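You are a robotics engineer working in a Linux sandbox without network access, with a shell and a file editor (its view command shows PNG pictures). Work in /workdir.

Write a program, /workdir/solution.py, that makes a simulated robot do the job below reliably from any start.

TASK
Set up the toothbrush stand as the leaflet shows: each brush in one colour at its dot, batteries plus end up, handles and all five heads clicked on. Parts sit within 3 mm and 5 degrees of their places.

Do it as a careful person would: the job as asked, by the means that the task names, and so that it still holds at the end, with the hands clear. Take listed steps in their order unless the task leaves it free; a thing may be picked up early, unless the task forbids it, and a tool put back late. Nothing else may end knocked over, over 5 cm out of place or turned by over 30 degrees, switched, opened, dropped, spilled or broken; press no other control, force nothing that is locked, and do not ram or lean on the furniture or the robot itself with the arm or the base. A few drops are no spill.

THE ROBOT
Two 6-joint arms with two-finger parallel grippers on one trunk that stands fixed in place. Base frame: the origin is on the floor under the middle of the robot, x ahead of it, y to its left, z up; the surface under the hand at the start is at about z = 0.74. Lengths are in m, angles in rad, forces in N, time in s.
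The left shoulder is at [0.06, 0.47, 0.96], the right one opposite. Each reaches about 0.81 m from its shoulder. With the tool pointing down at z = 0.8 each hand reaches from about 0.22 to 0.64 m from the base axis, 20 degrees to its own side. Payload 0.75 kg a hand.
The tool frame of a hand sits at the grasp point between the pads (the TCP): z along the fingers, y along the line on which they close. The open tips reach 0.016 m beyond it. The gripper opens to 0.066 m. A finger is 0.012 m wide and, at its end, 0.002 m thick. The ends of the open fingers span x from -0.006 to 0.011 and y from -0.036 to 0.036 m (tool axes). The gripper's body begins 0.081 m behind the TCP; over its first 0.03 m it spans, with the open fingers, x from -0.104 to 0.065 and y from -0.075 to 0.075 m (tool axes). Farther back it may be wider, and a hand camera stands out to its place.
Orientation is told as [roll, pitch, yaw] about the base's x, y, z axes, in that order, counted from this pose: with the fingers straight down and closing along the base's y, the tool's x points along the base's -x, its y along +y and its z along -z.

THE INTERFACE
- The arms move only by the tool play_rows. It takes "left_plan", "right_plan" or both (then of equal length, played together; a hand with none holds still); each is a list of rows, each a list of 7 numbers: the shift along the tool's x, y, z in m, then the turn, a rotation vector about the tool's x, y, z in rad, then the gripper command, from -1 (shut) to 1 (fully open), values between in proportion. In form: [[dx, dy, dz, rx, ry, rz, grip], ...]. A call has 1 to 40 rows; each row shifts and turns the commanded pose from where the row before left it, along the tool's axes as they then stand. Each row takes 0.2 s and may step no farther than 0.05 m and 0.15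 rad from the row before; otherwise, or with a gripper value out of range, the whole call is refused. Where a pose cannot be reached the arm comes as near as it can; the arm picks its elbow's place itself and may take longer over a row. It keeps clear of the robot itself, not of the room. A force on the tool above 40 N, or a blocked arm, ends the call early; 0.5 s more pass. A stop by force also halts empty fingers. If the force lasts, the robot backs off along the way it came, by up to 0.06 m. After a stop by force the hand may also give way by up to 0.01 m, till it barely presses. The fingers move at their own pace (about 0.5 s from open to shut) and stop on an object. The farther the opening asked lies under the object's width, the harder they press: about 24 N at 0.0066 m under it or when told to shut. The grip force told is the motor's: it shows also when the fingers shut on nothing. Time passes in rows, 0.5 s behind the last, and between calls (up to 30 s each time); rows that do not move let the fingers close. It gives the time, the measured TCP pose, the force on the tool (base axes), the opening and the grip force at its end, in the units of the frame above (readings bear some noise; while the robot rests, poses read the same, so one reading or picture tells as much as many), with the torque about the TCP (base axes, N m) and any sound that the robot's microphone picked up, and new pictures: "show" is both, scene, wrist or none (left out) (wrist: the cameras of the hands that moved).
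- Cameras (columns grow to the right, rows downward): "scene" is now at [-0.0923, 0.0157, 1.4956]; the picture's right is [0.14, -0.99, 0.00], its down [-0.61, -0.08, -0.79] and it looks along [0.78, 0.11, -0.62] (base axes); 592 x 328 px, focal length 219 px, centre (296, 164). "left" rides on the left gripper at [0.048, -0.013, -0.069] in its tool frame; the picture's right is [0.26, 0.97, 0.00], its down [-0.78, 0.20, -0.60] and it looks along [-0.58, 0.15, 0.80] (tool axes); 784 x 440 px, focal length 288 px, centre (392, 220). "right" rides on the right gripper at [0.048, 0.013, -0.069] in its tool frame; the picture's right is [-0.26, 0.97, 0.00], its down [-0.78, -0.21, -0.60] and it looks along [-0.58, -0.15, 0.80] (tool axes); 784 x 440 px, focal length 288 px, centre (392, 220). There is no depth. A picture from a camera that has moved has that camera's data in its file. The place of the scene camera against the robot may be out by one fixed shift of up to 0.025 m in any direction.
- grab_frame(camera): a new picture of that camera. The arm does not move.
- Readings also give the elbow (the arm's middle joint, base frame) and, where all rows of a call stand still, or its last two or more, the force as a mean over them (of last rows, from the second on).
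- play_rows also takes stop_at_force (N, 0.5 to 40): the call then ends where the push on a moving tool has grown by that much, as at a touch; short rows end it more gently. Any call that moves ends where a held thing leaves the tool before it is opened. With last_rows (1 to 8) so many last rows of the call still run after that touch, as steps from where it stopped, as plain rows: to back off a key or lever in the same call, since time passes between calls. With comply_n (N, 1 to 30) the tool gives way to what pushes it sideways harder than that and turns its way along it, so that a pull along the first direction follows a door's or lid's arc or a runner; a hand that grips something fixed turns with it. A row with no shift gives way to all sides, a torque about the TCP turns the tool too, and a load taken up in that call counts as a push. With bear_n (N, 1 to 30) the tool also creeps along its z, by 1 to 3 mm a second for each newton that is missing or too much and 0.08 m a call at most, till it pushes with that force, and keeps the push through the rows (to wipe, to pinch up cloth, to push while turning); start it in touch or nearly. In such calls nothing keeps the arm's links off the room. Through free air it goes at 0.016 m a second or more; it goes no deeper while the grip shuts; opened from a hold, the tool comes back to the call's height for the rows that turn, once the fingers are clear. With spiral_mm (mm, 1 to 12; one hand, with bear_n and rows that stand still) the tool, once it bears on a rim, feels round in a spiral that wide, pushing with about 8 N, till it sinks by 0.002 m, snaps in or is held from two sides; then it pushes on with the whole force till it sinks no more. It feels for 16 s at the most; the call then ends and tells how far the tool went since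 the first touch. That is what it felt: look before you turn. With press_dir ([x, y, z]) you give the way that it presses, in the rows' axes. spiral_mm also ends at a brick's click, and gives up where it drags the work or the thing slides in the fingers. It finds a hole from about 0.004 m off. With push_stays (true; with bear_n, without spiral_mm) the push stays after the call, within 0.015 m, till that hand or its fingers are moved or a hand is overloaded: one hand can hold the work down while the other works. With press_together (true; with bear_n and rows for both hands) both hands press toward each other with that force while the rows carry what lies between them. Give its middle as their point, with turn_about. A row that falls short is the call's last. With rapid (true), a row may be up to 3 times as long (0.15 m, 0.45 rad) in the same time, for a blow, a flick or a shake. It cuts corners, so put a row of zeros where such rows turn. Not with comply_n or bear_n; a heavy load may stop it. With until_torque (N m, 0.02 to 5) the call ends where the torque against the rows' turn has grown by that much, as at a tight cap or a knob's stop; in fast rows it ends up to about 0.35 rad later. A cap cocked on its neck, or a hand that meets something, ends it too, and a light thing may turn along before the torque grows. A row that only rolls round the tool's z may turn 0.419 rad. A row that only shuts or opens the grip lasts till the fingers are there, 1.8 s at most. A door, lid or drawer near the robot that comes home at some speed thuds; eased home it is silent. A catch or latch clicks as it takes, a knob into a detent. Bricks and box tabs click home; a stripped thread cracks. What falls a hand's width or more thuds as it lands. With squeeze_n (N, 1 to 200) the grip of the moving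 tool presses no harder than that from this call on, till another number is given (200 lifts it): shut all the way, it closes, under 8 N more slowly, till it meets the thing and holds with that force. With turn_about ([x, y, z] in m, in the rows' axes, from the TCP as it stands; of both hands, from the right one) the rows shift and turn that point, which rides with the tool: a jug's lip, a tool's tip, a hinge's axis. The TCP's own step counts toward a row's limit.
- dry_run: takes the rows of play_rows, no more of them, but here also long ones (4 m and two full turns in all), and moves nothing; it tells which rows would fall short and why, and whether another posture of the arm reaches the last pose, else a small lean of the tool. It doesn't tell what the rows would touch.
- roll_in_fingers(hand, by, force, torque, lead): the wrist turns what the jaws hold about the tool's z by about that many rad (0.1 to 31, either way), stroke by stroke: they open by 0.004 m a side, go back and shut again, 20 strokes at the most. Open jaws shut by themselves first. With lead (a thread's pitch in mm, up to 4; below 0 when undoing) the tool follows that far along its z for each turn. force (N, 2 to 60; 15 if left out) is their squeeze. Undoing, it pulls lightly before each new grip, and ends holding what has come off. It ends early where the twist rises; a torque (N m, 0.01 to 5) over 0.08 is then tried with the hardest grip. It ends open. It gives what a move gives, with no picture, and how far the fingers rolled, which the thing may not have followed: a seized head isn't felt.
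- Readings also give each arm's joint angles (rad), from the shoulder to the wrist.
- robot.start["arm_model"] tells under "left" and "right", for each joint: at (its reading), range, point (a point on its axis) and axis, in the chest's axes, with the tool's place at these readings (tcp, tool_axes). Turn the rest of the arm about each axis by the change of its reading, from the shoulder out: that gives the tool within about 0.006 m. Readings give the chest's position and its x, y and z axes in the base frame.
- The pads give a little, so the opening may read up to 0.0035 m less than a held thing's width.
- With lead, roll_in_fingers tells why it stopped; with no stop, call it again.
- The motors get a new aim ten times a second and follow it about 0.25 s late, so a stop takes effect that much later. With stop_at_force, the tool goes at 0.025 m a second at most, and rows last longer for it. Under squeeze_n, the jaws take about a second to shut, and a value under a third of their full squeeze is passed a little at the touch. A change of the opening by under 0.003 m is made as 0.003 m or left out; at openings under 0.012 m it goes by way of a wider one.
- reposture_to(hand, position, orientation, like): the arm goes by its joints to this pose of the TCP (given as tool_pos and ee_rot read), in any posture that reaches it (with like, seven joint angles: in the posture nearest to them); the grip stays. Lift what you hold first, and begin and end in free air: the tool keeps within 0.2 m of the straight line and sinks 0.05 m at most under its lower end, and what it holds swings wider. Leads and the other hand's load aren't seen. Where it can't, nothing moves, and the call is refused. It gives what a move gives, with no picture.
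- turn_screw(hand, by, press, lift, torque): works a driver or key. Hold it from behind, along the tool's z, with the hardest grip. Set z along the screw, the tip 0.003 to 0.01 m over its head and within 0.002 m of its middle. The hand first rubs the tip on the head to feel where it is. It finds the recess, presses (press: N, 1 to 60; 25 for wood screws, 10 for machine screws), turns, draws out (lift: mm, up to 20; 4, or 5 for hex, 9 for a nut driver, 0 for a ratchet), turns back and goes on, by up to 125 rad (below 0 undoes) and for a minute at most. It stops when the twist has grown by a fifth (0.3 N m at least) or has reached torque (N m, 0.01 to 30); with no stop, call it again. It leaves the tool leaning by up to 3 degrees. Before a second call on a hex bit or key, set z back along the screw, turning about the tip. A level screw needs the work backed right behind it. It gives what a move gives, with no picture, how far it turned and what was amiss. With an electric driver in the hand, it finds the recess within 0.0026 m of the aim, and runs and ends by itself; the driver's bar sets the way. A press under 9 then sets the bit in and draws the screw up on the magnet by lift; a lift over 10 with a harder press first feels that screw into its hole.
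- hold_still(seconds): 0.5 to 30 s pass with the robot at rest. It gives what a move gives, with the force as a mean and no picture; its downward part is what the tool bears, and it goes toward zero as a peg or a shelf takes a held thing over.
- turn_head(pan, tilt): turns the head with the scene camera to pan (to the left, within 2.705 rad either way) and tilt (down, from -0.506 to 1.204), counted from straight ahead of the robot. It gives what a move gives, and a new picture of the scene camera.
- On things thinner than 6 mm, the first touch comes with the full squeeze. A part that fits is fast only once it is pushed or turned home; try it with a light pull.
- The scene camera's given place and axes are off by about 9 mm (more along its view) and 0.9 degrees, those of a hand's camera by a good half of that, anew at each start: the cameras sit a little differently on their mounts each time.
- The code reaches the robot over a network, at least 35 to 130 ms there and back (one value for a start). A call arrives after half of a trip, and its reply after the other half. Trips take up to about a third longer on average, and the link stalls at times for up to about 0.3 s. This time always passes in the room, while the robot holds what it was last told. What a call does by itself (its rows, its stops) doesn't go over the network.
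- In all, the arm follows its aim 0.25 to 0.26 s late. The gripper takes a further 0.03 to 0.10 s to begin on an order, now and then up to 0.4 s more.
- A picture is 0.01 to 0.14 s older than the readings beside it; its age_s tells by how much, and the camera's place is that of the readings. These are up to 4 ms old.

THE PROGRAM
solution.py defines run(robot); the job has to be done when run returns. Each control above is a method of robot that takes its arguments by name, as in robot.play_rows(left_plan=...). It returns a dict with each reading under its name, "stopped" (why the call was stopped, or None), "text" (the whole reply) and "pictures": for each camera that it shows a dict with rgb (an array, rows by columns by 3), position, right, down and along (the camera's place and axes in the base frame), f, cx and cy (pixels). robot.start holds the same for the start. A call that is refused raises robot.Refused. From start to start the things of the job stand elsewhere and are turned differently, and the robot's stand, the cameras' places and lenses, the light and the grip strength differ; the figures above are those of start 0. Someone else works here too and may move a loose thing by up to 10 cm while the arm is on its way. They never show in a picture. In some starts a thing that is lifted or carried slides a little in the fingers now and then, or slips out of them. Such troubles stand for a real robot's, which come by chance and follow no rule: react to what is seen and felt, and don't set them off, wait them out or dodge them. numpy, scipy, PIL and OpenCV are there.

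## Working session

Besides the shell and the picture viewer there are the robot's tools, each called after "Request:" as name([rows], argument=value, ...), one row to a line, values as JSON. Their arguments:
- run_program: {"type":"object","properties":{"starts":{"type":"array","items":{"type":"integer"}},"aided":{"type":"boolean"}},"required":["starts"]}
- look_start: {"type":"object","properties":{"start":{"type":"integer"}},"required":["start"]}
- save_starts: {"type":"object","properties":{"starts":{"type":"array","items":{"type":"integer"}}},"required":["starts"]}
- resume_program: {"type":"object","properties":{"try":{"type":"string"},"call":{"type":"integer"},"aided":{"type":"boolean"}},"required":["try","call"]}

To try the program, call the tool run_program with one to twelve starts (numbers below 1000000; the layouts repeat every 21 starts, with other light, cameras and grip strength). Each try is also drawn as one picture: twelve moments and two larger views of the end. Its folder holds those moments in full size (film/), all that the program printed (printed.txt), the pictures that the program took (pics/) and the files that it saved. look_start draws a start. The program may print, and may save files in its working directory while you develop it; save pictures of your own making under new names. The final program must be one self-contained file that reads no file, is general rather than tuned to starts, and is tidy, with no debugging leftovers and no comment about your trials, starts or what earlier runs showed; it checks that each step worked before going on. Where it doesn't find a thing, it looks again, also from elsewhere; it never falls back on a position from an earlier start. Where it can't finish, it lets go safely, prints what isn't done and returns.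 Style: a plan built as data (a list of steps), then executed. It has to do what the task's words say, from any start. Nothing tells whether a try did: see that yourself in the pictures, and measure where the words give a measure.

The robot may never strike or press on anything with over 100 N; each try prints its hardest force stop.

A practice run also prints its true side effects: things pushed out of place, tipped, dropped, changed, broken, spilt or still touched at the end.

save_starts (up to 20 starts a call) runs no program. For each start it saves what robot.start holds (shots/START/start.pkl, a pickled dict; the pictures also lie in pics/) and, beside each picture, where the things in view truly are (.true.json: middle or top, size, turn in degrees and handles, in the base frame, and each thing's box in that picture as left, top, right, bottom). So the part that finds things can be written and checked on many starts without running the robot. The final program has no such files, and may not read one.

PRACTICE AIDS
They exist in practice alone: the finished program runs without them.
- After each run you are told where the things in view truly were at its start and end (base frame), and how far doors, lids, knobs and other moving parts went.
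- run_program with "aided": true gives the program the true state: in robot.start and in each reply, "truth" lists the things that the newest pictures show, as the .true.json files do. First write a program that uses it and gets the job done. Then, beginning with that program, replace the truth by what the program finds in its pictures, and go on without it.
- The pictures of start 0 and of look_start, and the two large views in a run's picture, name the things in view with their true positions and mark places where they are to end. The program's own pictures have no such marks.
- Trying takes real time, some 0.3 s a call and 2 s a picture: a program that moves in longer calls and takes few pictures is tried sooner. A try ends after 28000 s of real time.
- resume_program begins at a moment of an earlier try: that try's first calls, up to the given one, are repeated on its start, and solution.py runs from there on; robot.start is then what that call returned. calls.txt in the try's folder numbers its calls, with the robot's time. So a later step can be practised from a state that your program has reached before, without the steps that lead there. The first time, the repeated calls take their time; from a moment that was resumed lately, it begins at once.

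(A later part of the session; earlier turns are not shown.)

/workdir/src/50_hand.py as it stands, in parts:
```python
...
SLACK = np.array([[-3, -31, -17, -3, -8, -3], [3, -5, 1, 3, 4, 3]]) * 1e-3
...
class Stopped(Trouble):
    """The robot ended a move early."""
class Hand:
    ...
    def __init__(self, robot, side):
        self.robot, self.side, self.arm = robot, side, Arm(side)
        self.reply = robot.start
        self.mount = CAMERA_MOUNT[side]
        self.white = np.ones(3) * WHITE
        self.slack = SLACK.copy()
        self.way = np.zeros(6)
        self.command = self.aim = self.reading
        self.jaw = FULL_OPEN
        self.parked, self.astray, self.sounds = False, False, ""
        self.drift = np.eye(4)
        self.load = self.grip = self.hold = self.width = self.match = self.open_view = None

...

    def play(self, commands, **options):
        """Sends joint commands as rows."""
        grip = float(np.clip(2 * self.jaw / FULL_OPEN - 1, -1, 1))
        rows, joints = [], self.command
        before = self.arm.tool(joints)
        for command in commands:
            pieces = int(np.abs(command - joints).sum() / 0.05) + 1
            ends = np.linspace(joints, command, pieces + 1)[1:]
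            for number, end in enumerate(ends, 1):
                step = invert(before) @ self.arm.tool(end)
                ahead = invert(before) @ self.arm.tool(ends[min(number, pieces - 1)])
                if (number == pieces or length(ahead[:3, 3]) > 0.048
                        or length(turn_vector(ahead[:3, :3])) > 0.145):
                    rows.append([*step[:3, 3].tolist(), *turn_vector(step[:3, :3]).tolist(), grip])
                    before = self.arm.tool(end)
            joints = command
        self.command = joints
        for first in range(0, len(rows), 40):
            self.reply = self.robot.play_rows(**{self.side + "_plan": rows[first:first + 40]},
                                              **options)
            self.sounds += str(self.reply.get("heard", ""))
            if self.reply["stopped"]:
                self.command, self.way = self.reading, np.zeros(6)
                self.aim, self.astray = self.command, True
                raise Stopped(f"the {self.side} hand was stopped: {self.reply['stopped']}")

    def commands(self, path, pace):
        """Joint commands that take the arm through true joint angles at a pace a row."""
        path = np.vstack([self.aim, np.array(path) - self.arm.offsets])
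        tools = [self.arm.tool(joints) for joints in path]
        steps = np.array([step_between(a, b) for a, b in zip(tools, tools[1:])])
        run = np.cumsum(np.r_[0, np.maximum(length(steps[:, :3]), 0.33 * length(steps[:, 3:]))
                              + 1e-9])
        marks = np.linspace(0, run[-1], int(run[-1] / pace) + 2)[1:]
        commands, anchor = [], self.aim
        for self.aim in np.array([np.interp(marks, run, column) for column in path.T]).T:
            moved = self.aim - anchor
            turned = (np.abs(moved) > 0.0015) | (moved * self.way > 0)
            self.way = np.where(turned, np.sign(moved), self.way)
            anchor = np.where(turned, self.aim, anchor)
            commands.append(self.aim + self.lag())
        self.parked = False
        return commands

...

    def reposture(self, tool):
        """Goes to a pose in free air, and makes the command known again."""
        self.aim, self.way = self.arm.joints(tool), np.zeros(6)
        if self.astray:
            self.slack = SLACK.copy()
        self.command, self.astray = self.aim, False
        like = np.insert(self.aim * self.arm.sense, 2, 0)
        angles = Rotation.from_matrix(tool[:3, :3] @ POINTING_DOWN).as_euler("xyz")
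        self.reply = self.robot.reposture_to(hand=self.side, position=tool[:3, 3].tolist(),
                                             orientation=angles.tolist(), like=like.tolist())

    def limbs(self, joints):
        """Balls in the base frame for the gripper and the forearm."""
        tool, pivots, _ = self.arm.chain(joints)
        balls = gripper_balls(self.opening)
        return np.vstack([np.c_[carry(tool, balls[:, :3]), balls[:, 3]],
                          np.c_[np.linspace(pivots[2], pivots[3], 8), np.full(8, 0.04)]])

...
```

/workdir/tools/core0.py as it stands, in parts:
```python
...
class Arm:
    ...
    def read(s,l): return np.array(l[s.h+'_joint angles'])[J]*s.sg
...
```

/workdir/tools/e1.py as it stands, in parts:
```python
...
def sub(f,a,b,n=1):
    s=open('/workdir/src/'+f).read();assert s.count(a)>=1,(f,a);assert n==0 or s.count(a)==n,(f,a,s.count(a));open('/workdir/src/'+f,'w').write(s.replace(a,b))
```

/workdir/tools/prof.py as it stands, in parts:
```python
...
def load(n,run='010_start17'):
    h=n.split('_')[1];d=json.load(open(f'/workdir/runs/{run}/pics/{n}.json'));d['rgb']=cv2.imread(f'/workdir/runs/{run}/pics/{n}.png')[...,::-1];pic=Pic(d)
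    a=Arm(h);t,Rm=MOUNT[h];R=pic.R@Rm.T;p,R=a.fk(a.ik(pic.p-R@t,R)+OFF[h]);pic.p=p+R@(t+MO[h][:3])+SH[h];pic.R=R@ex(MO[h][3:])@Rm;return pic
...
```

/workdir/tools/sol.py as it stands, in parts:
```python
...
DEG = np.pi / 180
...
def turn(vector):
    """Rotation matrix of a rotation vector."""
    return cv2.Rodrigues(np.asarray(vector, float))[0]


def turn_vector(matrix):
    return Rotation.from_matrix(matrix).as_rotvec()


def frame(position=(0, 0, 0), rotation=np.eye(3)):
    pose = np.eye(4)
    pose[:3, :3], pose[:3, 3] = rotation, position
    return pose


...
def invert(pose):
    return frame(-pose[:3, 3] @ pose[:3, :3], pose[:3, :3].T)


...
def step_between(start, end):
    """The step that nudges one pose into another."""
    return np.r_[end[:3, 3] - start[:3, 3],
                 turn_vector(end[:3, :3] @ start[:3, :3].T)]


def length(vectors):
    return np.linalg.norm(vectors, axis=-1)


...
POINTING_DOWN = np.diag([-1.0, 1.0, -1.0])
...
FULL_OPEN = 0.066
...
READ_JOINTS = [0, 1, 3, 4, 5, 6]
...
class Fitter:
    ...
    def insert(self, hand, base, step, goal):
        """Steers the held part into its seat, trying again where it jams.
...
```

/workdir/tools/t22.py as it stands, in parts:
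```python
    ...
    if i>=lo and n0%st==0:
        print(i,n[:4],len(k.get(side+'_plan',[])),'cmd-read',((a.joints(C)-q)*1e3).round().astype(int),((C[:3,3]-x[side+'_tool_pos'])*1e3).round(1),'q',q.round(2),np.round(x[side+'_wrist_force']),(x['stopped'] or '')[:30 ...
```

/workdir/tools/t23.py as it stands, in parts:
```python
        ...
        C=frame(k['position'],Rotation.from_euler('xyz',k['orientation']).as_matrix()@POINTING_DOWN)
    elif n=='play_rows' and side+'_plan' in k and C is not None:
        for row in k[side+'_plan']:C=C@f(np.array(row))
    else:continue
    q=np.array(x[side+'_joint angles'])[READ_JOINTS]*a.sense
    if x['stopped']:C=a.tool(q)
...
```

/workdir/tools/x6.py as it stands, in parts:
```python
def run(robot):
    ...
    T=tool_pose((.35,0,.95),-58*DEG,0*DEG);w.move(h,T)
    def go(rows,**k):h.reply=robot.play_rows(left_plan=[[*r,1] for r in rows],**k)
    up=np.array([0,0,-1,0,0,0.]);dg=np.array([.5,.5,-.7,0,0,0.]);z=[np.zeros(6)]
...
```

```bash
cd /workdir/tools; cat > t24.py <<'E'
from dbg import *
import sys,re
for d in sorted(glob.glob('/workdir/runs/0[12]*/log.pkl')):
    try:st,calls,_=pickle.load(open(d,'rb'))
    except Exception as e:continue
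    last=-9;cnt=0
    for i,(n,k,x) in enumerate(calls):
        L=[l for l in x['text'].split('\n') if 'short' in l or 'reach' in l]
        if L and n=='play_rows':
            s='left' if 'left_plan' in k else 'right';cnt+=1
            if cnt<4:print(d.split('/')[3],i,np.round(x[s+'_tool_pos'],3),np.round(x[s+'_ee_rot'],2),np.array(x[s+'_joint angles'])[READ_JOINTS].round(2),L[0][5:330].replace('hand out of reach, approached as far as the arm can',''))
E
python t24.py | cut -c1-400
```

```text
Traceback (most recent call last):
  File "/workdir/tools/t24.py", line 7, in <module>
    for i,(n,k,x) in enumerate(calls):
          ^^^^^^^
ValueError: too many values to unpack (expected 3)
```

```bash
cd /workdir/tools; sed -i 's/for i,(n,k,x) in enumerate(calls):/for i,(n,k,x,*_) in enumerate(calls):/' t24.py; python t24.py | cut -c1-330
```

```text
018_start11 477 [0.54 0.17 1.02] [-0.08 -0.27 -1.44] [ 0.47  0.93  0.24  0.28  1.88 -0.89] : row 18 (row 18: the arm is stretched; short by 0.009 m and 0.017 rad)
018_start11 478 [0.55 0.17 1.01] [-0.08 -0.27 -1.44] [ 0.47  0.95  0.21  0.28  1.89 -0.89] : row 1 (row 1: the arm is stretched; short by 0.021 m and 0.035 rad)
018_start11 479 [0.54 0.17 1.03] [-0.06 -0.29 -1.44] [ 0.47  0.9   0.25  0.28  1.86 -0.89] : row 1 (row 1: the arm is stretched; short by 0.031 m and 0.035 rad)
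018_start13 88 [0.2  0.49 0.97] [-0.05 -0.64  0.12] [-0.74 -1.32  2.75  0.42  1.22 -0.68] : row 13 (row 13: the arm would meet the robot's body; short by 0.022 m and 0.07 rad)
018_start13 276 [ 0.22 -0.08  0.81] [ 0.02 -0.34 -1.02] [ 1.33  0.75  1.31 -0.17  0.77  0.41] : row 19 (row 19: the arm would meet the robot's body; short by 0.009 m and 0.0 rad)
018_start13 278 [ 0.22 -0.08  0.81] [ 0.02 -0.33 -1.02] [ 1.33  0.76  1.31 -0.17  0.77  0.41] : row 1 (row 1: the arm would meet the robot's body; short by 0.011 m and 0.017 rad)
019_start11 331 [ 0.21 -0.01  0.8 ] [-0.12  0.12  1.23] [ 1.27  0.62  1.54 -0.04  0.81  2.54] : row 1 (row 1: the arm would meet the robot's body; short by 0.006 m and 0.0 rad)
019_start11 624 [ 0.22 -0.05  0.8 ] [-0.01 -0.13  2.34] [ 1.16  0.53  1.73  0.15  0.83 -1.28]  : row 2 (row 2: the arm would meet the robot's body; short by 0.006 m and 0.0 rad)
019_start11 646 [ 0.21 -0.04  0.85] [-0.   -0.15  2.38] [ 1.18  0.46  1.65  0.17  0.97 -1.28]  : row 24 (row 24: the arm would meet the robot's body; short by 0.007 m and 0.0 rad)
019_start13 88 [0.2  0.49 0.97] [-0.05 -0.64  0.12] [-0.75 -1.31  2.75  0.43  1.23 -0.7 ] : row 13 (row 13: the arm would meet the robot's body; short by 0.022 m and 0.07 rad)
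019_start2 488 [ 0.23 -0.01  0.8 ] [-0.   -0.18  0.63] [ 1.3   0.78  1.25 -0.18  1.18  2.01] : row 1 (row 1: the arm would meet the robot's body; short by 0.005 m and 0.017 rad)
019_start2 494 [ 0.23 -0.01  0.78] [ 0.   -0.18  0.63] [ 1.29  0.82  1.27 -0.19  1.13  2.01] : row 1 (row 1: the arm would meet the robot's body; short by 0.016 m and 0.035 rad)
019_start2 495 [ 0.23 -0.01  0.78] [ 0.01 -0.18  0.63] [ 1.29  0.82  1.27 -0.19  1.13  2.01] : row 1 (row 1: the arm would meet the robot's body; short by 0.033 m and 0.052 rad)
026_start26 431 [0.5  0.04 0.81] [ 0.   -0.65 -2.09] [ 0.58  1.21  0.5   0.65  1.42 -1.61] : row 2 (row 2: joint 2 at its end (1 is at the shoulder); short by 0.003 m and 0.0 rad)
026_start26 668 [0.5  0.05 0.91] [ 0.   -0.1  -0.63] [ 0.77  1.09  0.27 -0.02  1.68  0.13] : row 5 (row 5: the arm is stretched; short by 0.007 m and 0.0 rad)
026_start26 671 [0.5  0.06 0.9 ] [ 0.01 -0.07 -0.63] [ 0.76  1.12  0.25 -0.02  1.7   0.13] : row 2 (row 2: the arm is stretched; short by 0.013 m and 0.0 rad)
026_start30 804 [0.21 0.   0.82] [-0.05 -0.55  1.19] [ 1.3   0.44  1.92 -0.4   0.26  0.48]  : row 13 (row 13: the arm would meet the robot's body; short by 0.004 m and 0.0 rad)
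026_start30 806 [0.21 0.   0.82] [-0.05 -0.55  1.19] [ 1.3   0.44  1.92 -0.41  0.26  0.49]  : row 1 (row 1: the arm would meet the robot's body; short by 0.008 m and 0.017 rad)
026_start30 900 [0.23 0.01 0.96] [-0.41  0.34  1.15] [ 1.36  1.07  0.24 -0.41  2.21 -0.04]  : row 2 (row 2: joint 5 at its end (1 is at the shoulder); short by 0.011 m and 0.0 rad)
026_start35 466 [0.21 0.01 0.83] [-0.03 -0.59  1.06] [ 1.34  0.45  1.89 -0.66  0.3   0.87]  : row 15 (row 15: the arm would meet the robot's body; short by 0.01 m and 0.0 rad)
026_start35 468 [0.21 0.01 0.83] [-0.03 -0.59  1.06] [ 1.34  0.45  1.89 -0.66  0.3   0.87]  : row 1 (row 1: the arm would meet the robot's body; short by 0.013 m and 0.035 rad)
```

```bash
cd /workdir; cat > /tmp/p.py <<'E'
exec(open('/workdir/tools/e1.py').read())
sub('50_hand.py','''        self.command = self.aim = self.reading
        self.jaw = FULL_OPEN
        self.parked, self.astray, self.sounds = False, False, ""
''','''        self.command = self.aim = self.reading
        self.sent, self.jaw = self.arm.tool(self.command), FULL_OPEN
        self.parked, self.astray, self.sounds = False, True, ""
''')
s=open('src/50_hand.py').read()
a=s.index('    def play(self');b=s.index('    def commands(self')
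s=s[:a]+'''    def row(self, tool):
        """The row that takes the commanded pose to another, as finely as the robot reads it."""
        step = invert(self.sent) @ tool
        shift = np.round(step[:3, 3], 4)
        rotation = np.round(turn_vector(step[:3, :3]) / DEG, 2) * DEG
        self.sent = self.sent @ frame(shift, turn(rotation))
        return [*shift.tolist(), *rotation.tolist(), float(2 * self.jaw / FULL_OPEN - 1)]

    def play(self, commands, **options):
        """Sends joint commands as rows."""
        rows = []
        for command in commands:
            pieces = int(np.abs(command - self.command).sum() / 0.05) + 1
            tools = [self.arm.tool(end) for end in np.linspace(self.command, command, pieces + 1)]
            for tool, following in zip(tools[1:-1], tools[2:]):
                ahead = step_between(self.sent, following)
                if length(ahead[:3]) > 0.048 or length(ahead[3:]) > 0.145:
                    rows.append(self.row(tool))
            rows.append(self.row(tools[-1]))
            self.command = command
        for first in range(0, len(rows), 40):
            self.reply = self.robot.play_rows(**{self.side + "_plan": rows[first:first + 40]},
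                                              **options)
            self.sounds += str(self.reply.get("heard", ""))
            if self.reply["stopped"] or "out of reach" in self.reply["text"]:
                self.command = self.aim = self.reading
                self.sent, self.way, self.astray = self.arm.tool(self.command), np.zeros(6), True
                raise Stopped(f"the {self.side} hand was stopped:"
                              f" {self.reply['stopped'] or 'out of reach'}")

'''+s[b:]
a=s.index('    def reposture(self');b=s.index('    def limbs(self')
s=s[:a]+'''    def reposture(self, joints):
        """Goes to true joint angles in free air, and makes the command known again."""
        aim = joints - self.arm.offsets
        tool, like = self.arm.tool(aim), np.insert(aim * self.arm.sense, 2, 0)
        angles = Rotation.from_matrix(tool[:3, :3] @ POINTING_DOWN).as_euler("xyz")
        self.reply = self.robot.reposture_to(hand=self.side, position=tool[:3, 3].tolist(),
                                             orientation=angles.tolist(), like=like.tolist())
        self.command, self.aim, self.sent, self.way = aim, aim, tool, np.zeros(6)
        if self.astray:
            self.slack, self.astray = SLACK.copy(), False

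'''+s[b:]
open('src/50_hand.py','w').write(s)
E
python /tmp/p.py; cat tools/e1.py; grep -n "STEP tube" -A75 runs/026_start21/printed.txt | cut -c1-200 | grep -v "stand stand" | tail -62
```

```text
import re
def sub(f,a,b,n=1):
    s=open('/workdir/src/'+f).read();assert s.count(a)>=1,(f,a);assert n==0 or s.count(a)==n,(f,a,s.count(a));open('/workdir/src/'+f,'w').write(s.replace(a,b))
731-  [848]pre tube m0.79/0.76 n199 [ 1.2 -0.6  0. ] [-0.6 -0.7 -0.2]
732- at [-3.51 -4.18  3.95]
733-  [850]pre tube m0.76/0.77 n211 [ 0.6 -0.7 -0.4] [-0.5 -0.9 -1.2]
734- at [-3.32 -3.13  4.49]
735-TROUBLE Trouble('the fingers did not get round the tube') 851
736-  [858]pre tube m0.31/0.34 n124 [ 5.5 -1.8 -0.2] [-0.3  0.1  0.7]
737- inks [0.045, np.float32(0.036565863)]
738:STEP tube tube tube [('left', 1.7, 32, 28)] call 859 t1689 cpu176
739-  [863]pre tube m0.87/0.89 n213 [-3.8  0.6  2.3] [-0.3  0.3 -6.6]
740-  [865]pre tube m0.90/0.91 n217 [-0.9 -0.4 -0.1] [-0.2  0.3  0.2]
741-  [869]pre tube m0.83/0.81 n207 [-0.3 -0.5 -0.8] [-0.4 -0.6 -3.2]
742- at [-0.84  0.49  0.7 ]
743- grip [-1.2  0.5 -1.6  1.1  0.  -0.1] 26.1 8.6
744- lift [3.8, -6.6, -2.1] [-0.7  -0.3   0.43]
745-  [873]held tube m0.85/0.81 n137 [-0.1  1.5  3. ] [ 0.6  3.4 -0.1]
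746-  [878]held tube m0.57/0.63 n158 [-0.9  0.4  1.9] [-0.3 -0.6 -0.3]
748- miss [ -0.94  -1.27 -21.37] [ 0.5  0.7 -0.4]
749- spotter [   4.27 -213.8   108.96] 1.0
750-  [881]held tube m0.59/0.63 n156 [ 0.4 -0.3 -0.7] [ 0.1  0.5 -0.2]
753-  [882]side tube m0.61/0.50 n47 [-6.2  2.1  5.3] [-0.3 -0.2 -0.5]
754- miss [  6.46  -4.72 -24.8 ] [0.7 0.4 0.1]
755-  [885]held tube m0.62/0.64 n135 [-1.9  1.6  7.8] [-0.1  0.4 -0. ]
758-  [886]side tube m0.71/0.63 n65 [-5.8  1.8  4.9] [-0.2  0.4 -0.7]
759- miss [ -0.53   0.56 -16.54] [-0.2 -0.6  0.4]
760-  [889]held tube m0.67/0.70 n162 [-1.7  1.6  7.4] [-0.5  0.2 -0.2]
763-  [890]side tube m0.73/0.66 n65 [-6.   1.9  5.2] [-0.3 -0.  -0.8]
764- miss [ -0.09   0.06 -16.02] [0.1 0.  0.3]
765-   11:9.9(1) [0.4 1.7]   7:6.7(2) [0.1 1.1]   6:5.4(0) [-0.2  1.4]
766-  [894]held tube m0.67/0.69 n121 [-2.5  1.6  7.9] [-0.4 -0.9  0. ]
769-  [895]side tube m0.61/0.58 n44 [-6.2  1.9  5.1] [-0.2  0.7 -0.6]
770- miss [ 0.07 -1.28 -5.59] [0.2 0.3 0.4]
771- ENTRY tube [ 0.1 -1.3] -5.4
772-   0N:2.5(1) [0.  0.9] -0.3    0N:1.2(3) [0.5 0.2] -0.4    4N:0.0(7) [2.5 0.2] 0.3    4N:-0.2(9) [2.8 0.2] 0.3 
773-  [901]held tube m0.83/0.85 n116 [-2.   1.6  8.3] [ 0.2  1.8 -0.5]
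776-  [902]side tube m0.52/0.51 n52 [-8.3  2.2  6.3] [ 0.1 -0.1 -0.1]
777- miss [-0.83 -0.67 -0.51] [-0.5 -1.4 -0.7]
779-  [905]base tube m0.72/0.73 n191 [ 3.1 -1.2 -1.5] [-0.7 -1.1  0. ]
780- sits tube 0.72 0.73 [ 1.9  -0.42 -1.47]
781-TRUE toothpaste tube [0.  0.1 0. ] yaw 6.0 tilt 0 stand [0.486, -0.089] -118.0
782-MARK 8 906
783-STEP cup cup cup [('right', 0.0, 16, 56)] call 906 t1780 cpu182
784-  [911]pre cup m0.88/0.88 n126 [-0.2 -0.7  0.6] [ 0.1  0.  -0.2]
785-  [915]pre cup m0.80/0.80 n148 [-0.3  0.1 -0.6] [0.1 0.1 0.1]
786- at [0.33 0.06 0.26]
787- grip [ 1.1  1.   0.2 -0.1 -0.   2. ] 56.0 9.3
788- lift [0.7, 1.5, -3.3] [ 0.09 -0.89 -4.71]
789-  [919]held cup m0.86/0.86 n137 [ 1.2  0.6 -0.2] [-0.1 -0.1  0. ]
790-  [922]held cup m0.71/0.71 n137 [-0.1 -0.   0.2] [ 0.  -0.1 -0. ]
792- miss [ -2.2   -0.18 -19.74] [ 0. -0.  0.]
793- spotter [-158.5   169.17   62.12] 0.91
794-  [925]held cup m0.75/0.75 n137 [ 0.  0. -0.] [-0.  0.  0.]
797-  [926]side cup m0.83/0.83 n71 [-0.  -0.6 -1. ] [0.  0.2 0. ]
798- miss [ -1.07   0.8  -17.29] [-0.  -0.2  0. ]
799-  [931]held cup m0.74/0.74 n138 [ 0.7 -0.   0.2] [-0.2  0.1  0.1]
802-  [932]side cup m0.72/0.72 n72 [-0.  -0.2  0.4] [ 0.4  0.2 -0. ]
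803- miss [ -0.7    1.18 -12.08] [-0.3 -0.3 -0. ]
804-  [935]held cup m0.74/0.74 n137 [ 0.  0. -1.] [-0.3 -0.4  0.1]
807-  [936]side cup m0.75/0.75 n71 [-0.1 -0.6 -0.9] [ 0.2  0.3 -0. ]
808- miss [ -1.08  -0.01 -12.79] [ 0.4  0.3 -0. ]
809-  [938]held cup m0.72/0.72 n137 [ 0.3  0.  -1.1] [-0.3 -0.2  0.1]
812-  [939]side cup m0.80/0.80 n70 [-0.1 -0.5 -0.8] [0.3 0.3 0. ]
813- miss [ -0.12  -0.3  -11.77] [-0.1 -0.1 -0. ]
```

```bash
cd /workdir; cat src/20_shapes.py src/40_vision.py
```

```text
# ------------------------------------------------------------------ shapes

class Loft:
    """A solid given by rounded-rectangle sections along its z axis.

    A section is (z, radius, colour) or (z, (half x, half y, corner), colour),
    in mm; the colour is that of the surface from there to the next section.
    """

    def __init__(self, sections, place=np.eye(4), centres=((0, 0),)):
        self.place = place
        self.centres = np.pad(np.resize(centres, (len(sections), 2)) * MM,
                              ((1, 1), (0, 0)), "edge")
        self.flat = sections[0][0] == sections[-1][0]
        sections = [(sections[0][0], 0, sections[0][2]), *sections,
                    (sections[-1][0], 0, None)]
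        self.z = np.array([s[0] for s in sections]) * MM
        self.size = np.array([np.ones(3) * s[1] for s in sections]) * MM
        self.colours = [s[2] for s in sections[:-1]]
        straight = self.size[:, :2] - self.size[:, 2:]
        angles, corners = [], []
        signs = np.array([(1, -1), (1, 1), (-1, 1), (-1, -1), (1, -1)])
        for side in range(4):
            count = int(straight[:, 1 - side % 2].max() / (2 * MM))
            for share in (np.arange(count) + 0.5) / max(count, 1):
                angles.append(side * np.pi / 2)
                corners.append(signs[side] + share * (signs[side + 1] - signs[side]))
            for share in np.linspace(0, 1, 13)[:None if straight.any() else -1]:
                angles.append((side + share) * np.pi / 2)
                corners.append(signs[side + 1])
        out = np.c_[np.cos(angles), np.sin(angles)]
        rings = self.centres[:, None] + straight[:, None] * corners + self.size[:, None, 2:] * out
        self.rings = np.dstack([rings, self.z[:, None] + 0 * rings[..., 0]])
        self.along = np.c_[-out[:, 1], out[:, 0], 0 * out[:, 0]]
        self.rise = np.diff(self.rings, axis=0)
        self.normals = unit(np.cross(self.along, self.rise))

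    def distance(self, points):
        """Distance to the solid (below zero inside), from points of its owner."""
        points = localise(self.place, points)
        z = self.z[1:-1] + 1e-7 * np.arange(len(self.z) - 2)
        half_x, half_y, corner, x, y = (np.interp(points[..., 2], z, column)
                                        for column in np.c_[self.size, self.centres][1:-1].T)
        dx = np.abs(points[..., 0] - x) - half_x + corner
        dy = np.abs(points[..., 1] - y) - half_y + corner
        side = (np.hypot(np.maximum(dx, 0), np.maximum(dy, 0))
                + np.minimum(np.maximum(dx, dy), 0) - corner)
        end = np.maximum(z[0] - points[..., 2], points[..., 2] - z[-1])
        return (np.hypot(np.maximum(side, 0), np.maximum(end, 0))
                + np.minimum(np.maximum(side, end), 0))

    def outline(self, eye, spacing):
        """Edges seen from the eye, as (colour, points, tangents, inward)."""
        eye = localise(self.place, eye)
        facing = (self.normals * (eye - self.rings[:-1])).sum(-1)
        front = facing > 0
        edges = []
        for k, colour in enumerate(self.colours):
            if self.z[k + 1] - self.z[k] > 2 * MM:
                for i in np.flatnonzero(front[k] != np.roll(front[k], 1)):
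                    share = facing[k, i] / (facing[k, i] - facing[k, i - 1])
                    foot, rise, normal = (a[k, i] + share * (a[k, i - 1] - a[k, i])
                                          for a in (self.rings, self.rise, self.normals))
                    count = max(1, int(length(rise) / spacing))
                    points = foot + (np.arange(count)[:, None] + 0.5) / count * rise
                    edges.append((colour, points, rise + 0 * points, -normal + 0 * points))
            if k:
                ring = self.rings[k]
                run = np.cumsum(length(ring - np.roll(ring, 1, axis=0))) // spacing
                picked = run != np.roll(run, 1)
                below, above = self.colours[k - 1], colour
                convex = (self.rise[k] * self.normals[k - 1]).sum(-1) < -1e-6
                seam = front[k - 1] & front[k] & (below != above)
                lower = front[k - 1] & ~front[k] & convex
                upper = ~front[k - 1] & front[k] & (convex | self.flat)
                if above in PLAIN:
                    lower = lower | seam
                else:
                    upper = upper | seam
                edges.append((below, *(a[lower & picked] for a in
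                                       (ring, self.along, -self.rise[k - 1]))))
                edges.append((above, *(a[upper & picked] for a in
                                       (ring, self.along, self.rise[k]))))
        rotation = self.place[:3, :3].T
        return [(colour, carry(self.place, points), along @ rotation, inward @ rotation)
                for colour, points, along, inward in edges if colour and len(points)]


class Shape:
    """The lofts of one thing; flat ones are marks on its surface."""

    def __init__(self, *lofts):
        self.lofts = lofts
        self.solids = [loft for loft in lofts if not loft.flat]
        self.skin = np.vstack([carry(loft.place, loft.rings[1:-1].reshape(-1, 3))
                               for loft in self.solids])
        self.low, self.high = self.skin.min(0), self.skin.max(0)
        self.middle = (self.low + self.high) / 2
        self.radius = length(self.skin - self.middle).max()
        self.height = self.high[2]

    def distance(self, points):
        return np.min([loft.distance(points) for loft in self.solids], axis=0)


def mark(size, colour, x, y, z, rotation=np.eye(3)):
    return Loft([(0, size, colour)], frame(np.array([x, y, z]) * MM, rotation))


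PLAIN = ("white", "steel", "black", "shade")
FRONT = turn(X * np.pi / 2)
COLOURS = ("blue", "pink", "green")
STAND_TOP = 27
SOCKET_X = {"tube": -157.5, "blue": -100, "pink": -45, "green": 10, "hood": 71.5, "cup": 146}
PEG_Y = 15
HANDLE_HOLES = [level(x * MM, 57.5 * MM, 6 * MM) for x in (-56, 0, 56)]
HEAD_PEGS = [level(x * MM, 28 * MM, 12 * MM) for x in (-80, -40, 0, 40, 80)]
RING_POSTS = [level(x * MM, -28 * MM, 20 * MM) for x in (-56, 0, 56)]

STAND = Shape(
    Loft([(0, (190, 42.5, 14), "side"), (STAND_TOP, (190, 42.5, 14), "white")]),
    *[mark(5.25, colour, SOCKET_X[colour], -29, STAND_TOP) for colour in COLOURS])
HANDLE_BOARD = Shape(Loft([(0, (85, 87.5, 8), "shade"), (18, (85, 87.5, 8), "wood")]))
PEG_BOARD = Shape(Loft([(0, (100, 50, 4), "shade"), (12, (100, 50, 4), "wood")]))
LEAFLET = Shape(Loft([(0, (215, 5, 1), "white"), (280, (215, 25, 1), "white")],
                     centres=[(0, 3), (0, 100)]))
BATTERY = Shape(Loft([(0, 7.15, "black"), (36, 7.15, "red"), (49, 7.15, "steel")]))
BRUSH = frame(Z * 65.8 * MM, FRONT)
STEM = Loft([(0, 7.35, "white"), (12, 7.3, "white"), (25, 6.2, "white"), (42, 4.1, "white"),
             (60, 3.45, "white")])
HEAD = Shape(STEM, Loft([(-3, 4.2, "white"), (-0.95, 6.35, "white"), (3.1, 6.35, "white"),
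                         (3.1, 5.7, "white"), (10.4, 5.7, "shade")], BRUSH))
TUFTED_HEAD = Shape(
    STEM, Loft([(-3, 4.2, "white"), (-0.95, 6.35, "white"), (3.1, 6.35, "shade")], BRUSH),
    *[Loft([(3.1, 1, "shade"), (10.4, 1, "shade")],
           BRUSH @ level(0, 0, 0, angle * DEG) @ frame(X * radius * MM))
      for radius, pitch in ((4.8, 30), (2.3, 72)) for angle in range(0, 360, pitch)])
HOOD = Shape(Loft([(0, (19.8, 32.8, 9), "clear"), (83, (19.8, 32.8, 9), "clear"),
                   (84.7, (17.8, 30.8, 7), "clear")]))
TUBE = Shape(Loft([(0, 14, "white"), (21, 14, "red"), (122, (21, 1, 1), "red")]))
CUP = Shape(Loft([(0, 25, "yellow"), (82, 28.75, "yellow")]))


def case_shape(colour):
    return Shape(Loft([(0, 13, colour), (36, 13, colour), (36, 10.25, colour),
                       (44, 10.25, colour)]))


def handle_shape(colour):
    return Shape(Loft([(0, 13.2, colour), (28, 13.2, "white"), (45, 13.2, "white"),
                       (82, 11.3, "white"), (82, 5.8, "white"), (89, 5.8, "white"),
                       (89, 3, "steel"), (108, 3, "steel")]),
                 mark((5.5, 7.5, 5.5), colour, 0, -13.6, 48, FRONT))


def ring_shape(colour):
    return Shape(Loft([(0, 10.8, colour), (8, 10.8, colour)]))


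@dataclass(eq=False)
class Thing:
    """A thing on the map; one that rides on a board or the stand has a seat on it."""
    name: str
    kind: str
    shape: Shape
    colour: str
    pose: np.ndarray = None
    carrier: "Thing" = None
    seat: np.ndarray = None

    def at(self, pose):
        """The same thing in another pose."""
        return replace(self, pose=pose)

    @property
    def seated(self):
        return self.carrier is not None and self.carrier.kind == "stand"

    @property
    def upright(self):
        return self.pose[2, 2] > np.cos(12 * DEG)

    @property
    def middle(self):
        return carry(self.pose, self.shape.middle)

    def distance(self, points):
        return self.shape.distance(localise(self.pose, points))


# ------------------------------------------------------------------ vision

CLIPPED = 250
EDGE_SPACING = 4
# Colour: hue from, hue to (degrees), then ramps for saturation up, saturation
# down, brightness up and brightness down; brightness is 1 for the lit stand.
ANY = (-2, -1)
NEVER = (9, 8)
PALETTE = {
    "red": (-3, 17, (0.19, 0.27), NEVER, (0.08, 0.14), NEVER),
    "pink": (-62, -3, (0.06, 0.10), NEVER, (0.08, 0.14), NEVER),
    "green": (92, 165, (0.08, 0.13), NEVER, (0.06, 0.12), NEVER),
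    "blue": (195, 232, (0.13, 0.19), NEVER, (0.06, 0.12), NEVER),
    "yellow": (34, 58, (0.22, 0.28), NEVER, (0.08, 0.14), NEVER),
    "wood": (28, 52, (0.07, 0.11), (0.29, 0.24), (0.30, 0.45), NEVER),
    "table": (8, 29, (0.03, 0.06), (0.3, 0.25), (0.05, 0.1), (0.95, 0.8)),
    "clear": (175, 245, (0.01, 0.035), (0.22, 0.17), (0.15, 0.25), NEVER),
    "white": (-360, 360, ANY, (0.11, 0.06), (0.25, 0.45), NEVER),
    "side": (-360, 360, ANY, (0.11, 0.06), (0.25, 0.45), NEVER),
    "steel": (-360, 360, ANY, (0.13, 0.07), (0.08, 0.2), NEVER),
    "black": (-360, 360, ANY, (0.14, 0.08), ANY, (0.36, 0.22)),
    "finger": (-360, 360, ANY, NEVER, ANY, (0.5, 0.25)),
    "shade": (-360, 360, ANY, NEVER, ANY, NEVER),
}


def likeness(rgb, colour, lenient=False):
    """How much, from 0 to 1, white-balanced pixels look like a colour.

    A lenient rating allows for glare, shade and light thrown back by other things.
    """
    low, high, *ramps = PALETTE[colour]
    if lenient:
        ramps = np.array(ramps) * [[0.5], [1.4], [0.5], [1.5]]
    red, green, blue = np.moveaxis(rgb, -1, 0)
    total = red + green + blue + 0.08
    warm, yellow = (red - (green + blue) / 2) / total, 0.866 * (green - blue) / total
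    hue = (np.degrees(np.arctan2(yellow, warm)) + 80) % 360 - 80
    saturation, brightness = np.hypot(warm, yellow), rgb.max(-1)
    score = ramp(np.minimum(hue - low, high - hue), -3, 3)
    for value, ends in zip((saturation, saturation, brightness, brightness), ramps):
        score = score * ramp(value, *ends)
    return score.astype(np.float32)


class View:
    """A picture with the pose of its camera."""

    def __init__(self, picture, pose, white):
        self.picture, self.raw, self.white = picture, picture["rgb"], white.astype(np.float32)
        self.focal = picture["f"]
        self.centre = np.array([picture["cx"], picture["cy"]]) - 0.5
        self.pose = pose
        self.free = np.zeros(self.raw.shape[:2], np.uint8)
        self.free[2:-2, 2:-2] = 1

    @property
    def eye(self):
        return self.pose[:3, 3]

    def pixels(self, points):
        local = localise(self.pose, points)
        return local[..., :2] / np.maximum(local[..., 2:], 0.002) * self.focal + self.centre

    def on_plane(self, pixels, z):
        """Where the rays through these pixels come down to a height."""
        flat = (np.asarray(pixels) - self.centre) / self.focal
        rays = np.concatenate([flat, 1 + 0 * flat[..., :1]], -1) @ self.pose[:3, :3].T
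        return self.eye + rays * (z - self.eye[2]) / np.minimum(rays[..., 2:], -1e-3)

    def colours(self, pixels, blur=0):
        """The white-balanced colours at some pixels."""
        raw = sample(cv2.GaussianBlur(self.raw, (0, 0), blur) if blur else self.raw, pixels)
        rgb = raw / self.white
        return np.where(raw < CLIPPED, rgb, rgb.max(-1, keepdims=True))

    def looks(self, colour, pixels):
        """How much some pixels look like a colour."""
        return likeness(self.colours(pixels, 0.7), colour)

    def shows(self, points):
        return sample(self.free, self.pixels(points)) > 0

    def hull(self, points, canvas=None):
        """Paints the convex outline of some points."""
        canvas = np.zeros_like(self.free) if canvas is None else canvas
        corners = np.clip(self.pixels(points), -2e4, 2e4) * 8
        return cv2.fillConvexPoly(canvas, cv2.convexHull(corners.astype(np.int32)), 1, shift=3)

    def hide_fingers(self, tool, opening):
        fingers = np.zeros_like(self.free)
        for side in (-1, 1):
            corners = carry(tool, finger_points(opening, side))
            for first in range(0, len(corners) - 4, 4):
                self.hull(corners[first:first + 8], fingers)
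        dark = cv2.dilate(fingers, disc(7))
        dark[dark > 0] = self.looks("black", np.argwhere(dark)[:, ::-1]) > 0.5
        dark = cv2.morphologyEx(dark, cv2.MORPH_OPEN, disc(2))
        fingers = cv2.erode(fingers, disc(5)) | (cv2.dilate(fingers, disc(5)) & dark)
        self.free &= 1 - cv2.dilate(fingers, disc(2))

    def hide_gripper(self, tool, opening):
        """Leaves out the other hand's fingers and body."""
        self.hide_fingers(tool, opening)
        body = np.array([ball[:3] + ball[3] * way for ball in gripper_balls(opening) if ball[3]
                         for way in (X, Y, Z, -X, -Y, -Z)])
        self.free &= 1 - self.hull(carry(tool, body))


def disc(radius):
    return cv2.getStructuringElement(cv2.MORPH_ELLIPSE, (2 * radius + 1,) * 2)


def sample(image, pixels):
    """The image's values at any pixel positions; zero outside it."""
    count = pixels.size // 2
    grid = np.zeros((count // 256 + 1, 256, 2), np.float32)
    grid.reshape(-1, 2)[:count] = np.clip(pixels, -9, 9999).reshape(-1, 2)
    values = cv2.remap(image, grid, None, cv2.INTER_LINEAR).reshape(-1, *image.shape[2:])
    return values[:count].reshape(pixels.shape[:-1] + image.shape[2:])


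def hidden(points, eye, things):
    """Which points lie behind or inside one of the things."""
    blocked = np.zeros(len(points), bool)
    rays, reach = unit(eye - points), length(eye - points)
    for thing in things:
        along = ((thing.middle - points) * rays).sum(1)
        miss = length(points + rays * along[:, None] - thing.middle)
        live = np.flatnonzero((miss < thing.shape.radius) & ~blocked)
        run = np.maximum(along[live] - thing.shape.radius, 1.2 * MM)
        end = np.minimum(along + thing.shape.radius, reach)
        while len(live):
            gap = thing.distance(points[live] + rays[live] * run[:, None])
            blocked[live[(gap < -0.3 * MM) & (run < end[live])]] = True
            run = run + np.clip(0.7 * gap, 1.5 * MM, 20 * MM)
            going = ~blocked[live] & (run < end[live])
            live, run = live[going], run[going]
    return blocked


class Outline:
    """The visible edge points of a thing in a view, kept in its own or another frame."""

    def __init__(self, view, thing, others=(), relative=np.eye(4)):
        self.view = view
        eye = localise(thing.pose, view.eye)
        spacing = EDGE_SPACING * length(view.eye - thing.middle) / view.focal
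        edges = [edge for loft in thing.shape.lofts for edge in loft.outline(eye, spacing)]
        colours = np.concatenate([[edge[0]] * len(edge[1]) for edge in edges] or [[]])
        points, along, inward = (np.vstack([edge[i] for edge in edges] or [np.zeros((0, 3))])
                                 for i in (1, 2, 3))
        world = carry(thing.pose, points)
        seen = view.shows(world)
        seen[seen] = ~hidden(world[seen], view.eye, [thing, *others])
        self.share = seen.sum() / max(len(seen), 1)
        self.colours, self.points = colours[seen], carry(relative, points[seen])
        self.along, self.inward = (unit(way[seen]) @ relative[:3, :3].T for way in (along, inward))

    def search(self, pose, reach, credit):
        """Looks across each edge, reach pixels either way, for the true edge.

        Credit is what a sharp edge counts for even where its colour is wrong.
        """
        view = self.view
        pixels = view.pixels(carry(pose, self.points))
        along, inward = (view.pixels(carry(pose, self.points + 0.1 * MM * way)) - pixels
                         for way in (self.along, self.inward))
        along = unit(along)
        out = np.c_[-along[:, 1], along[:, 0]]
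        self.out = out = out * -np.sign((out * inward).sum(1))[:, None]
        stride = 0.5 if reach < 8 else 1.0
        offsets = stride * np.arange(-int(reach / stride) - 6, int(reach / stride) + 7)
        line = pixels[:, None] + offsets[:, None] * out[:, None]
        rgb = sum(view.colours(line + k * along[:, None]) for k in (-1, 0, 1)) / 3
        like = np.zeros(rgb.shape[:2])
        for colour in set(self.colours):
            rows = self.colours == colour
            like[rows] = 0.4 * likeness(rgb[rows], colour) + 0.6 * likeness(rgb[rows], colour, True)

        def moved(values, by):
            return values[:, 6 + by:values.shape[1] - 6 + by]

        inside, outside = (sum(moved(like, way * k) for k in (3, 4, 5)) / 3 for way in (-1, 1))
        change = length(moved(rgb, 1) - moved(rgb, -1)) / (length(moved(rgb, 0)) + 0.2)
        free = sample(view.free, line)
        score = (np.sqrt(change) * np.maximum(inside * (1 - 0.6 * outside), credit)
                 * moved(free, -2) * moved(free, 2))
        near = np.exp(-0.5 * (offsets[6:-6] / reach) ** 2)
        best, rows = np.argmax(score * near, axis=1), np.arange(len(pixels))
        window = rgb[rows[:, None], best[:, None] + 6 + np.arange(-4, 5)]
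        contrast = unit(window[:, -1] + window[:, -2] - window[:, 0] - window[:, 1])
        slope = np.maximum((np.diff(window, axis=1) * contrast[:, None]).sum(-1), 0) ** 2
        middle = slope @ np.arange(-3.5, 4) / (slope.sum(1) + 1e-12)
        self.found = pixels + (offsets[best + 6] + stride * middle)[:, None] * out
        rivals = np.where(out @ out.T > 0.7, cdist(self.found, pixels), np.inf)
        own = length(self.found - pixels) < rivals.min(1, initial=np.inf) + 1
        self.weight = ramp(score[rows, best], 0.06, 0.25) * own

    def misfit(self, pose):
        """Pixels from the model's edges to the found ones, and their slope by a nudge."""
        world = carry(pose, self.points)
        local = localise(self.view.pose, world)
        depth = np.maximum(local[:, 2:], 0.002)
        slope = np.c_[self.out, -(self.out * local[:, :2] / depth).sum(1)]
        slope = slope * self.view.focal / depth @ self.view.pose[:3, :3].T
        return (((self.found - self.view.pixels(world)) * self.out).sum(1),
                np.c_[slope, np.cross(world - pose[:3, 3], slope)])


@dataclass
class Fit:
    pose: np.ndarray
    information: np.ndarray
    match: float
    count: int
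    share: float
    outlines: list = field(repr=False)
    agreed: np.ndarray = field(repr=False)
    sharpness: float

    def agreeing(self, colours):
        """The share of the edges of these colours that the pictures bear out."""
        chosen = np.concatenate([np.isin(outline.colours, colours) for outline in self.outlines])
        return self.agreed[chosen].sum() / max(chosen.sum(), 8)

    def merit(self, thing):
        return np.sqrt(self.match * self.agreeing([thing.colour]))


def doubt(shift, tilt, pose=np.eye(4)):
    """Information matrix for spreads (mm, degrees) along a pose's axes."""
    axes = np.kron(np.eye(2), pose[:3, :3])
    spread = np.r_[np.ones(3) * shift * MM, np.ones(3) * tilt * DEG]
    return axes @ np.diag(spread ** -2.0) @ axes.T


def fit(thing, views, prior, reach, others=(), guess=None, riders=(), credit=0):
    """Fits the edges of a thing and its riders to the views, within a prior about its pose."""
    trial = thing.at(thing.pose if guess is None else guess)
    others = [other for other in others if other not in riders and (
        other.shape is not thing.shape or length(other.middle - thing.middle) > 8 * MM)]
    places = [np.eye(4), *(invert(thing.pose) @ rider.pose for rider in riders)]
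    reaches = [reach * 0.6 ** k for k in range(9) if reach * 0.6 ** k > 3] + [3, 2.5]
    for number, reach in enumerate(reaches):
        if number in (0, 2, len(reaches) - 1):
            group = [one.at(trial.pose @ place) for one, place in zip([thing, *riders], places)]
            outlines = [Outline(view, one, [*others, *(two for two in group if two is not one)], place)
                        for view in views for one, place in zip(group, places)]
        for outline in outlines:
            outline.search(trial.pose, reach, credit)
        weight = np.concatenate([outline.weight for outline in outlines])
        scale = max(0.6, reach / 4)
        for _ in range(3):
            errors, slopes = (np.concatenate(parts) for parts in
                              zip(*(outline.misfit(trial.pose) for outline in outlines)))
            trust = weight / (1 + (errors / scale) ** 2) / (1.5 * scale) ** 2
            information = slopes.T @ (slopes * trust[:, None])
            pull = slopes.T @ (trust * errors) + prior @ step_between(trial.pose, thing.pose)
            trial.pose = nudged(trial.pose, np.linalg.solve(information + prior, pull))
    agreed = weight * (np.abs(errors) < 1.3)
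    return Fit(trial.pose, information, agreed.sum() / max(len(agreed), 1), len(agreed),
               max(outline.share for outline in outlines), outlines, agreed,
               weight @ np.exp(-errors ** 2) / max(len(agreed), 1))


def track(thing, view, prior, guesses, others=(), riders=()):
    """The best of several fits to one view of a thing that is known to be about there."""
    def worth(found):
        step = step_between(thing.pose, found.pose)
        return found.match + 0.3 * found.agreeing(COLOURS) - 0.01 * step @ prior @ step

    return max((fit(thing, [view], prior, reach, others, guess, riders, 0.3 * (reach < 7))
                for guess, reach in guesses), key=worth)


def evidence(views, colour, points):
    """From -1 (something else) over 0 (unseen) to 1 (that colour) for each point."""
    total, seen = np.zeros((2, *points.shape[:-1]))
    for view in views:
        shown = view.shows(points)
        weight = (0.35 / length(points[shown] - view.eye)) ** 2
        total[shown] += weight * (2 * view.looks(colour, view.pixels(points[shown])) - 1)
        seen[shown] += weight
    return ((total - 0.05) / (seen + 0.1)).astype(np.float32)


class Ground:
    """A map of the table seen from above."""

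    def __init__(self, xs, ys, cell):
        self.cell = cell
        self.xy = np.stack(np.meshgrid(np.arange(*xs, cell), np.arange(*ys, cell),
                                       indexing="ij"), -1)

    def at(self, z):
        return np.dstack([self.xy, z + 0 * self.xy[..., 0]])

    def evidence(self, views, colour, z):
        return evidence(views, colour, self.at(z))

    def best_place(self, layers, yaws, span):
        """The (score, x, y, yaw) at which patterns best match their evidence.

        A layer is an evidence map and a function giving weights at local points.
        """
        half = int(span / self.cell)
        steps = np.arange(-half, half + 1) * self.cell
        grid = np.stack(np.meshgrid(steps, steps, [0], indexing="ij"), -1)[:, :, 0]
        best = (-np.inf,)
        for yaw in yaws:
            local, score = grid @ turn(Z * yaw), 0
            for signs, pattern in layers:
                weights = pattern(local).astype(np.float32)
                score = score + cv2.filter2D(signs, -1, weights / np.abs(weights).sum(),
                                             borderType=cv2.BORDER_CONSTANT) / len(layers)
            cell = np.unravel_index(score.argmax(), score.shape)
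            best = max(best, (score[cell], *self.xy[cell], yaw))
        return best


def slab_pattern(shape, rim=0.02):
    """Weights for a slab's top: for its colour within, against it all round."""
    def pattern(points):
        gap = shape.distance(points + Z * shape.height)
        return 1.0 * (gap <= 0) - (gap > 4 * MM) * (gap < rim)
    return pattern


def spot_pattern(x, y, radius):
    return lambda points: 1.0 * (length(points - [x, y, 0]) < radius)
```

```bash
cd /workdir/tools; cat t12.py; sed -n 60,140p dbg.py; python t12.py 026_start21 863 869 873 885 886 905 -z
```

```text
from dbg import *
import sys
r,N=noted(sys.argv[1],[int(a) for a in sys.argv[2:] if a!='-z']);box=(152,40,632,400) if '-z' not in sys.argv else (272,110,512,350)
sheet([label(draw(N[j][0],refit(*N[j]),box=box,size=(530,530)),str(j)) for j in [int(a) for a in sys.argv[2:] if a!='-z']])
    def view(s,w,i):
        c,last,r,_=s.shots[i];h=w.hands[c=='right'];h.reply=last;s.cur=r;return h.look()
def recal(r,n=20):
    w=Workplace(r);e=Eyes(w);e.first_glance();it=iter(range(999));lf=w.look_from
    w.look_from=lambda h,t:r.view(w,next(it));e.calibration.telling=lambda h,tools,p,c:tools[:sum(s[0]==h.side for s in r.shots[:n])]
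    V=e.calibrate();return w,e,V
def report(w,r,first=True):
    out=[];T=list(r.truth.values());st=[t for t in T if 'stand' in t['name']][0];off=w.stand.pose[:2,3]-st['centre'][:2]
    for p in w.parts:
        if p.pose is None:out.append('MISSING '+p.name);continue
        c=[t for t in T if (p.kind in t['name'] and (p.colour not in COLOURS or p.colour in t['name']) and 'board' not in t['name'] and (p.kind!='battery' or t['name']=='battery'))]
        if not c:continue
        t=min(c,key=lambda t:length(p.middle-t['centre']));d=(p.middle-t['centre']-np.r_[off,0])*1e3;dy=0 if p.kind in ROUND else wrap(yaw_of(p.pose)/DEG-t['yaw'],180 if p.kind=='hood' else 360)
        if (length(d)>7 or abs(dy)>5 or p.upright!=(t['tilt']<10)) and not(p.kind=='head' and len(c)<5 and length(d)>30):out.append(f"{p.name} {d.round()} yaw{dy:.0f} up{p.upright}")
    return out
def cached(run,n=24):
    import os
    f=f'/tmp/cal_{run}.pkl';r=Replay(run)
    if not os.path.exists(f):
        w,e,V=recal(r,n);pickle.dump((e.calibration.errors,e.calibration.places,[h.white for h in w.hands],w.leaflet.pose),open(f,'wb'))
    er,pl,wh,lf=pickle.load(open(f,'rb'));w=Workplace(r);e=Eyes(w);e.calibration.errors=er;e.calibration.places=pl;w.stand.pose=e.calibration.place;w.leaflet.pose=lf
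    for h,x,a in zip(w.hands,er,wh):h.arm.offsets=x[:6].copy();h.mount=nudged(CAMERA_MOUNT[h.side],x[6:]);h.white=a
    return r,w,e,[r.view(w,i) for i in range(len(r.shots))]
def hsb(rgb):
    red,green,blue=np.moveaxis(rgb,-1,0);total=red+green+blue+0.08
    warm,yellow=(red-(green+blue)/2)/total,0.866*(green-blue)/total
    return np.stack([(np.degrees(np.arctan2(yellow,warm))+80)%360-80,np.hypot(warm,yellow),rgb.max(-1)],-1)
def truething(w,t):
    n=t['name'];k=[p for p in w.parts if p.kind in n and (p.colour not in COLOURS or p.colour in n) and (p.kind!='battery' or n=='battery')]
    if not k or 'board' in n:return None
    p=k[0];R=level(0,0,0,t['yaw']*DEG);return p.at(shifted(R,np.array(t['centre'])-carry(R,p.shape.middle)))
class Stub:
    Refused=KeyError
    def __init__(s,n):s.start=pickle.load(open(f'/workdir/shots/{n}/start.pkl','rb'))
def truths(s):
    T={}
    for c in['scene','left','right']:
        for t in json.load(open(f'/workdir/shots/{s}/pics/000_{c}.true.json'))['things']:T[(t['name'],tuple(t['centre']))]=t
    return list(T.values())
def world(s):
    w=Workplace(Stub(s));T=truths(s);L=lambda t,z=TABLE:level(*t['centre'][:2],z,t['yaw']*DEG)
    w.stand.pose=L([t for t in T if 'stand' in t['name']][0]);w.leaflet.pose=level(.75,w.stand.pose[1,3]*.5,TABLE,-np.pi/2)
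    for t in T:
        x=truething(w,t)
        if x and x.kind!='head':
            p=[p for p in w.parts if p.name==x.name and p.pose is None][0];p.pose=x.pose
            if t['tilt']>45:
                q=resting_poses(p,True)[2];p.pose=shifted(q,np.r_[t['centre'][:2],TABLE]-carry(q,p.shape.middle)*[1,1,0])
    def mid(k):
        P=[p.pose for p in w.parts if p.kind==k and p.pose is not None];return np.mean([p[:3,3] for p in P],0),yaw_of(P[0]),len(P)
    c,y,n=mid('handle');w.handle_board.pose=level(*c[:2],TABLE,y)@level(0,-.058,0)
    c,y,n2=mid('ring');w.peg_board.pose=level(*c[:2],TABLE,y+np.pi)@level(0,.028,0)
    for h,peg in zip([p for p in w.parts if p.kind=='head'],HEAD_PEGS):h.pose=w.peg_board.pose@peg
    return w
def topview(w,S=290,txt=''):
    im=np.full((int(.75*S),int(1.35*S),3),255,'u1');px=lambda p:np.c_[(.75-p[:,1])*S,(.9-p[:,0])*S].astype(np.int32)
    for y in(.47,-.47):cv2.circle(im,tuple(px(np.array([[.06,y]]))[0].tolist()),int(.6*S),(200,200,200),1)
    C=dict(pink=(200,100,255),green=(0,160,0),blue=(255,0,0),yellow=(0,200,230),red=(0,0,255),clear=(255,200,100),wood=(150,210,230),white=(170,170,170))
    for t in w.things():
        cv2.fillConvexPoly(im,cv2.convexHull(px(carry(t.pose,t.shape.skin))),C[t.colour])
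        if t.kind=='stand':
            for k,x in SOCKET_X.items():cv2.circle(im,tuple(px(carry(t.pose,np.array([[x*MM,-.015,0]])))[0].tolist()),3,C.get(k,(0,0,0)),-1)
    cv2.rectangle(im,(0,0),im.shape[1::-1],(0,0,0),1);return label(im,txt)
def describe(m):
    z=m.grasp[:3,2];T=m.goal@m.grasp
    return f"{m.hand.side[0].upper()}{np.degrees(np.arccos(-z[2]))*(1 if m.grasp[2,0]<.01 else -1):.0f}@{np.degrees(np.arctan2(-T[0,1],T[1,1])):.0f}w{m.width*1e3:.0f}={m.cost:.1f}"
def noted(run,only=None):
    r=Replay(run);K={p.name:p for p in kit()};K.update({t.name:t for t in Workplace(r).fixtures});out={}
    for tag,name,i,pose,tool,op,white,fp in r.extra[1]:
        if only is not None and i not in only:continue
        if i not in out:
            v=View(list(r.calls[i][2]['pictures'].values())[0],pose,white);v.tool=tool;v.opening=op;v.hide_fingers(tool,op);v.reply=r.calls[i][2];out[i]=(v,[])
        out[i][1].append((tag,K[name].at(fp)))
    return r,out
def refit(v,L,reach=3):return [fit(t,[v],doubt(1e-3,1e-3),reach,[u for _,u in L]) for _,t in L]
```

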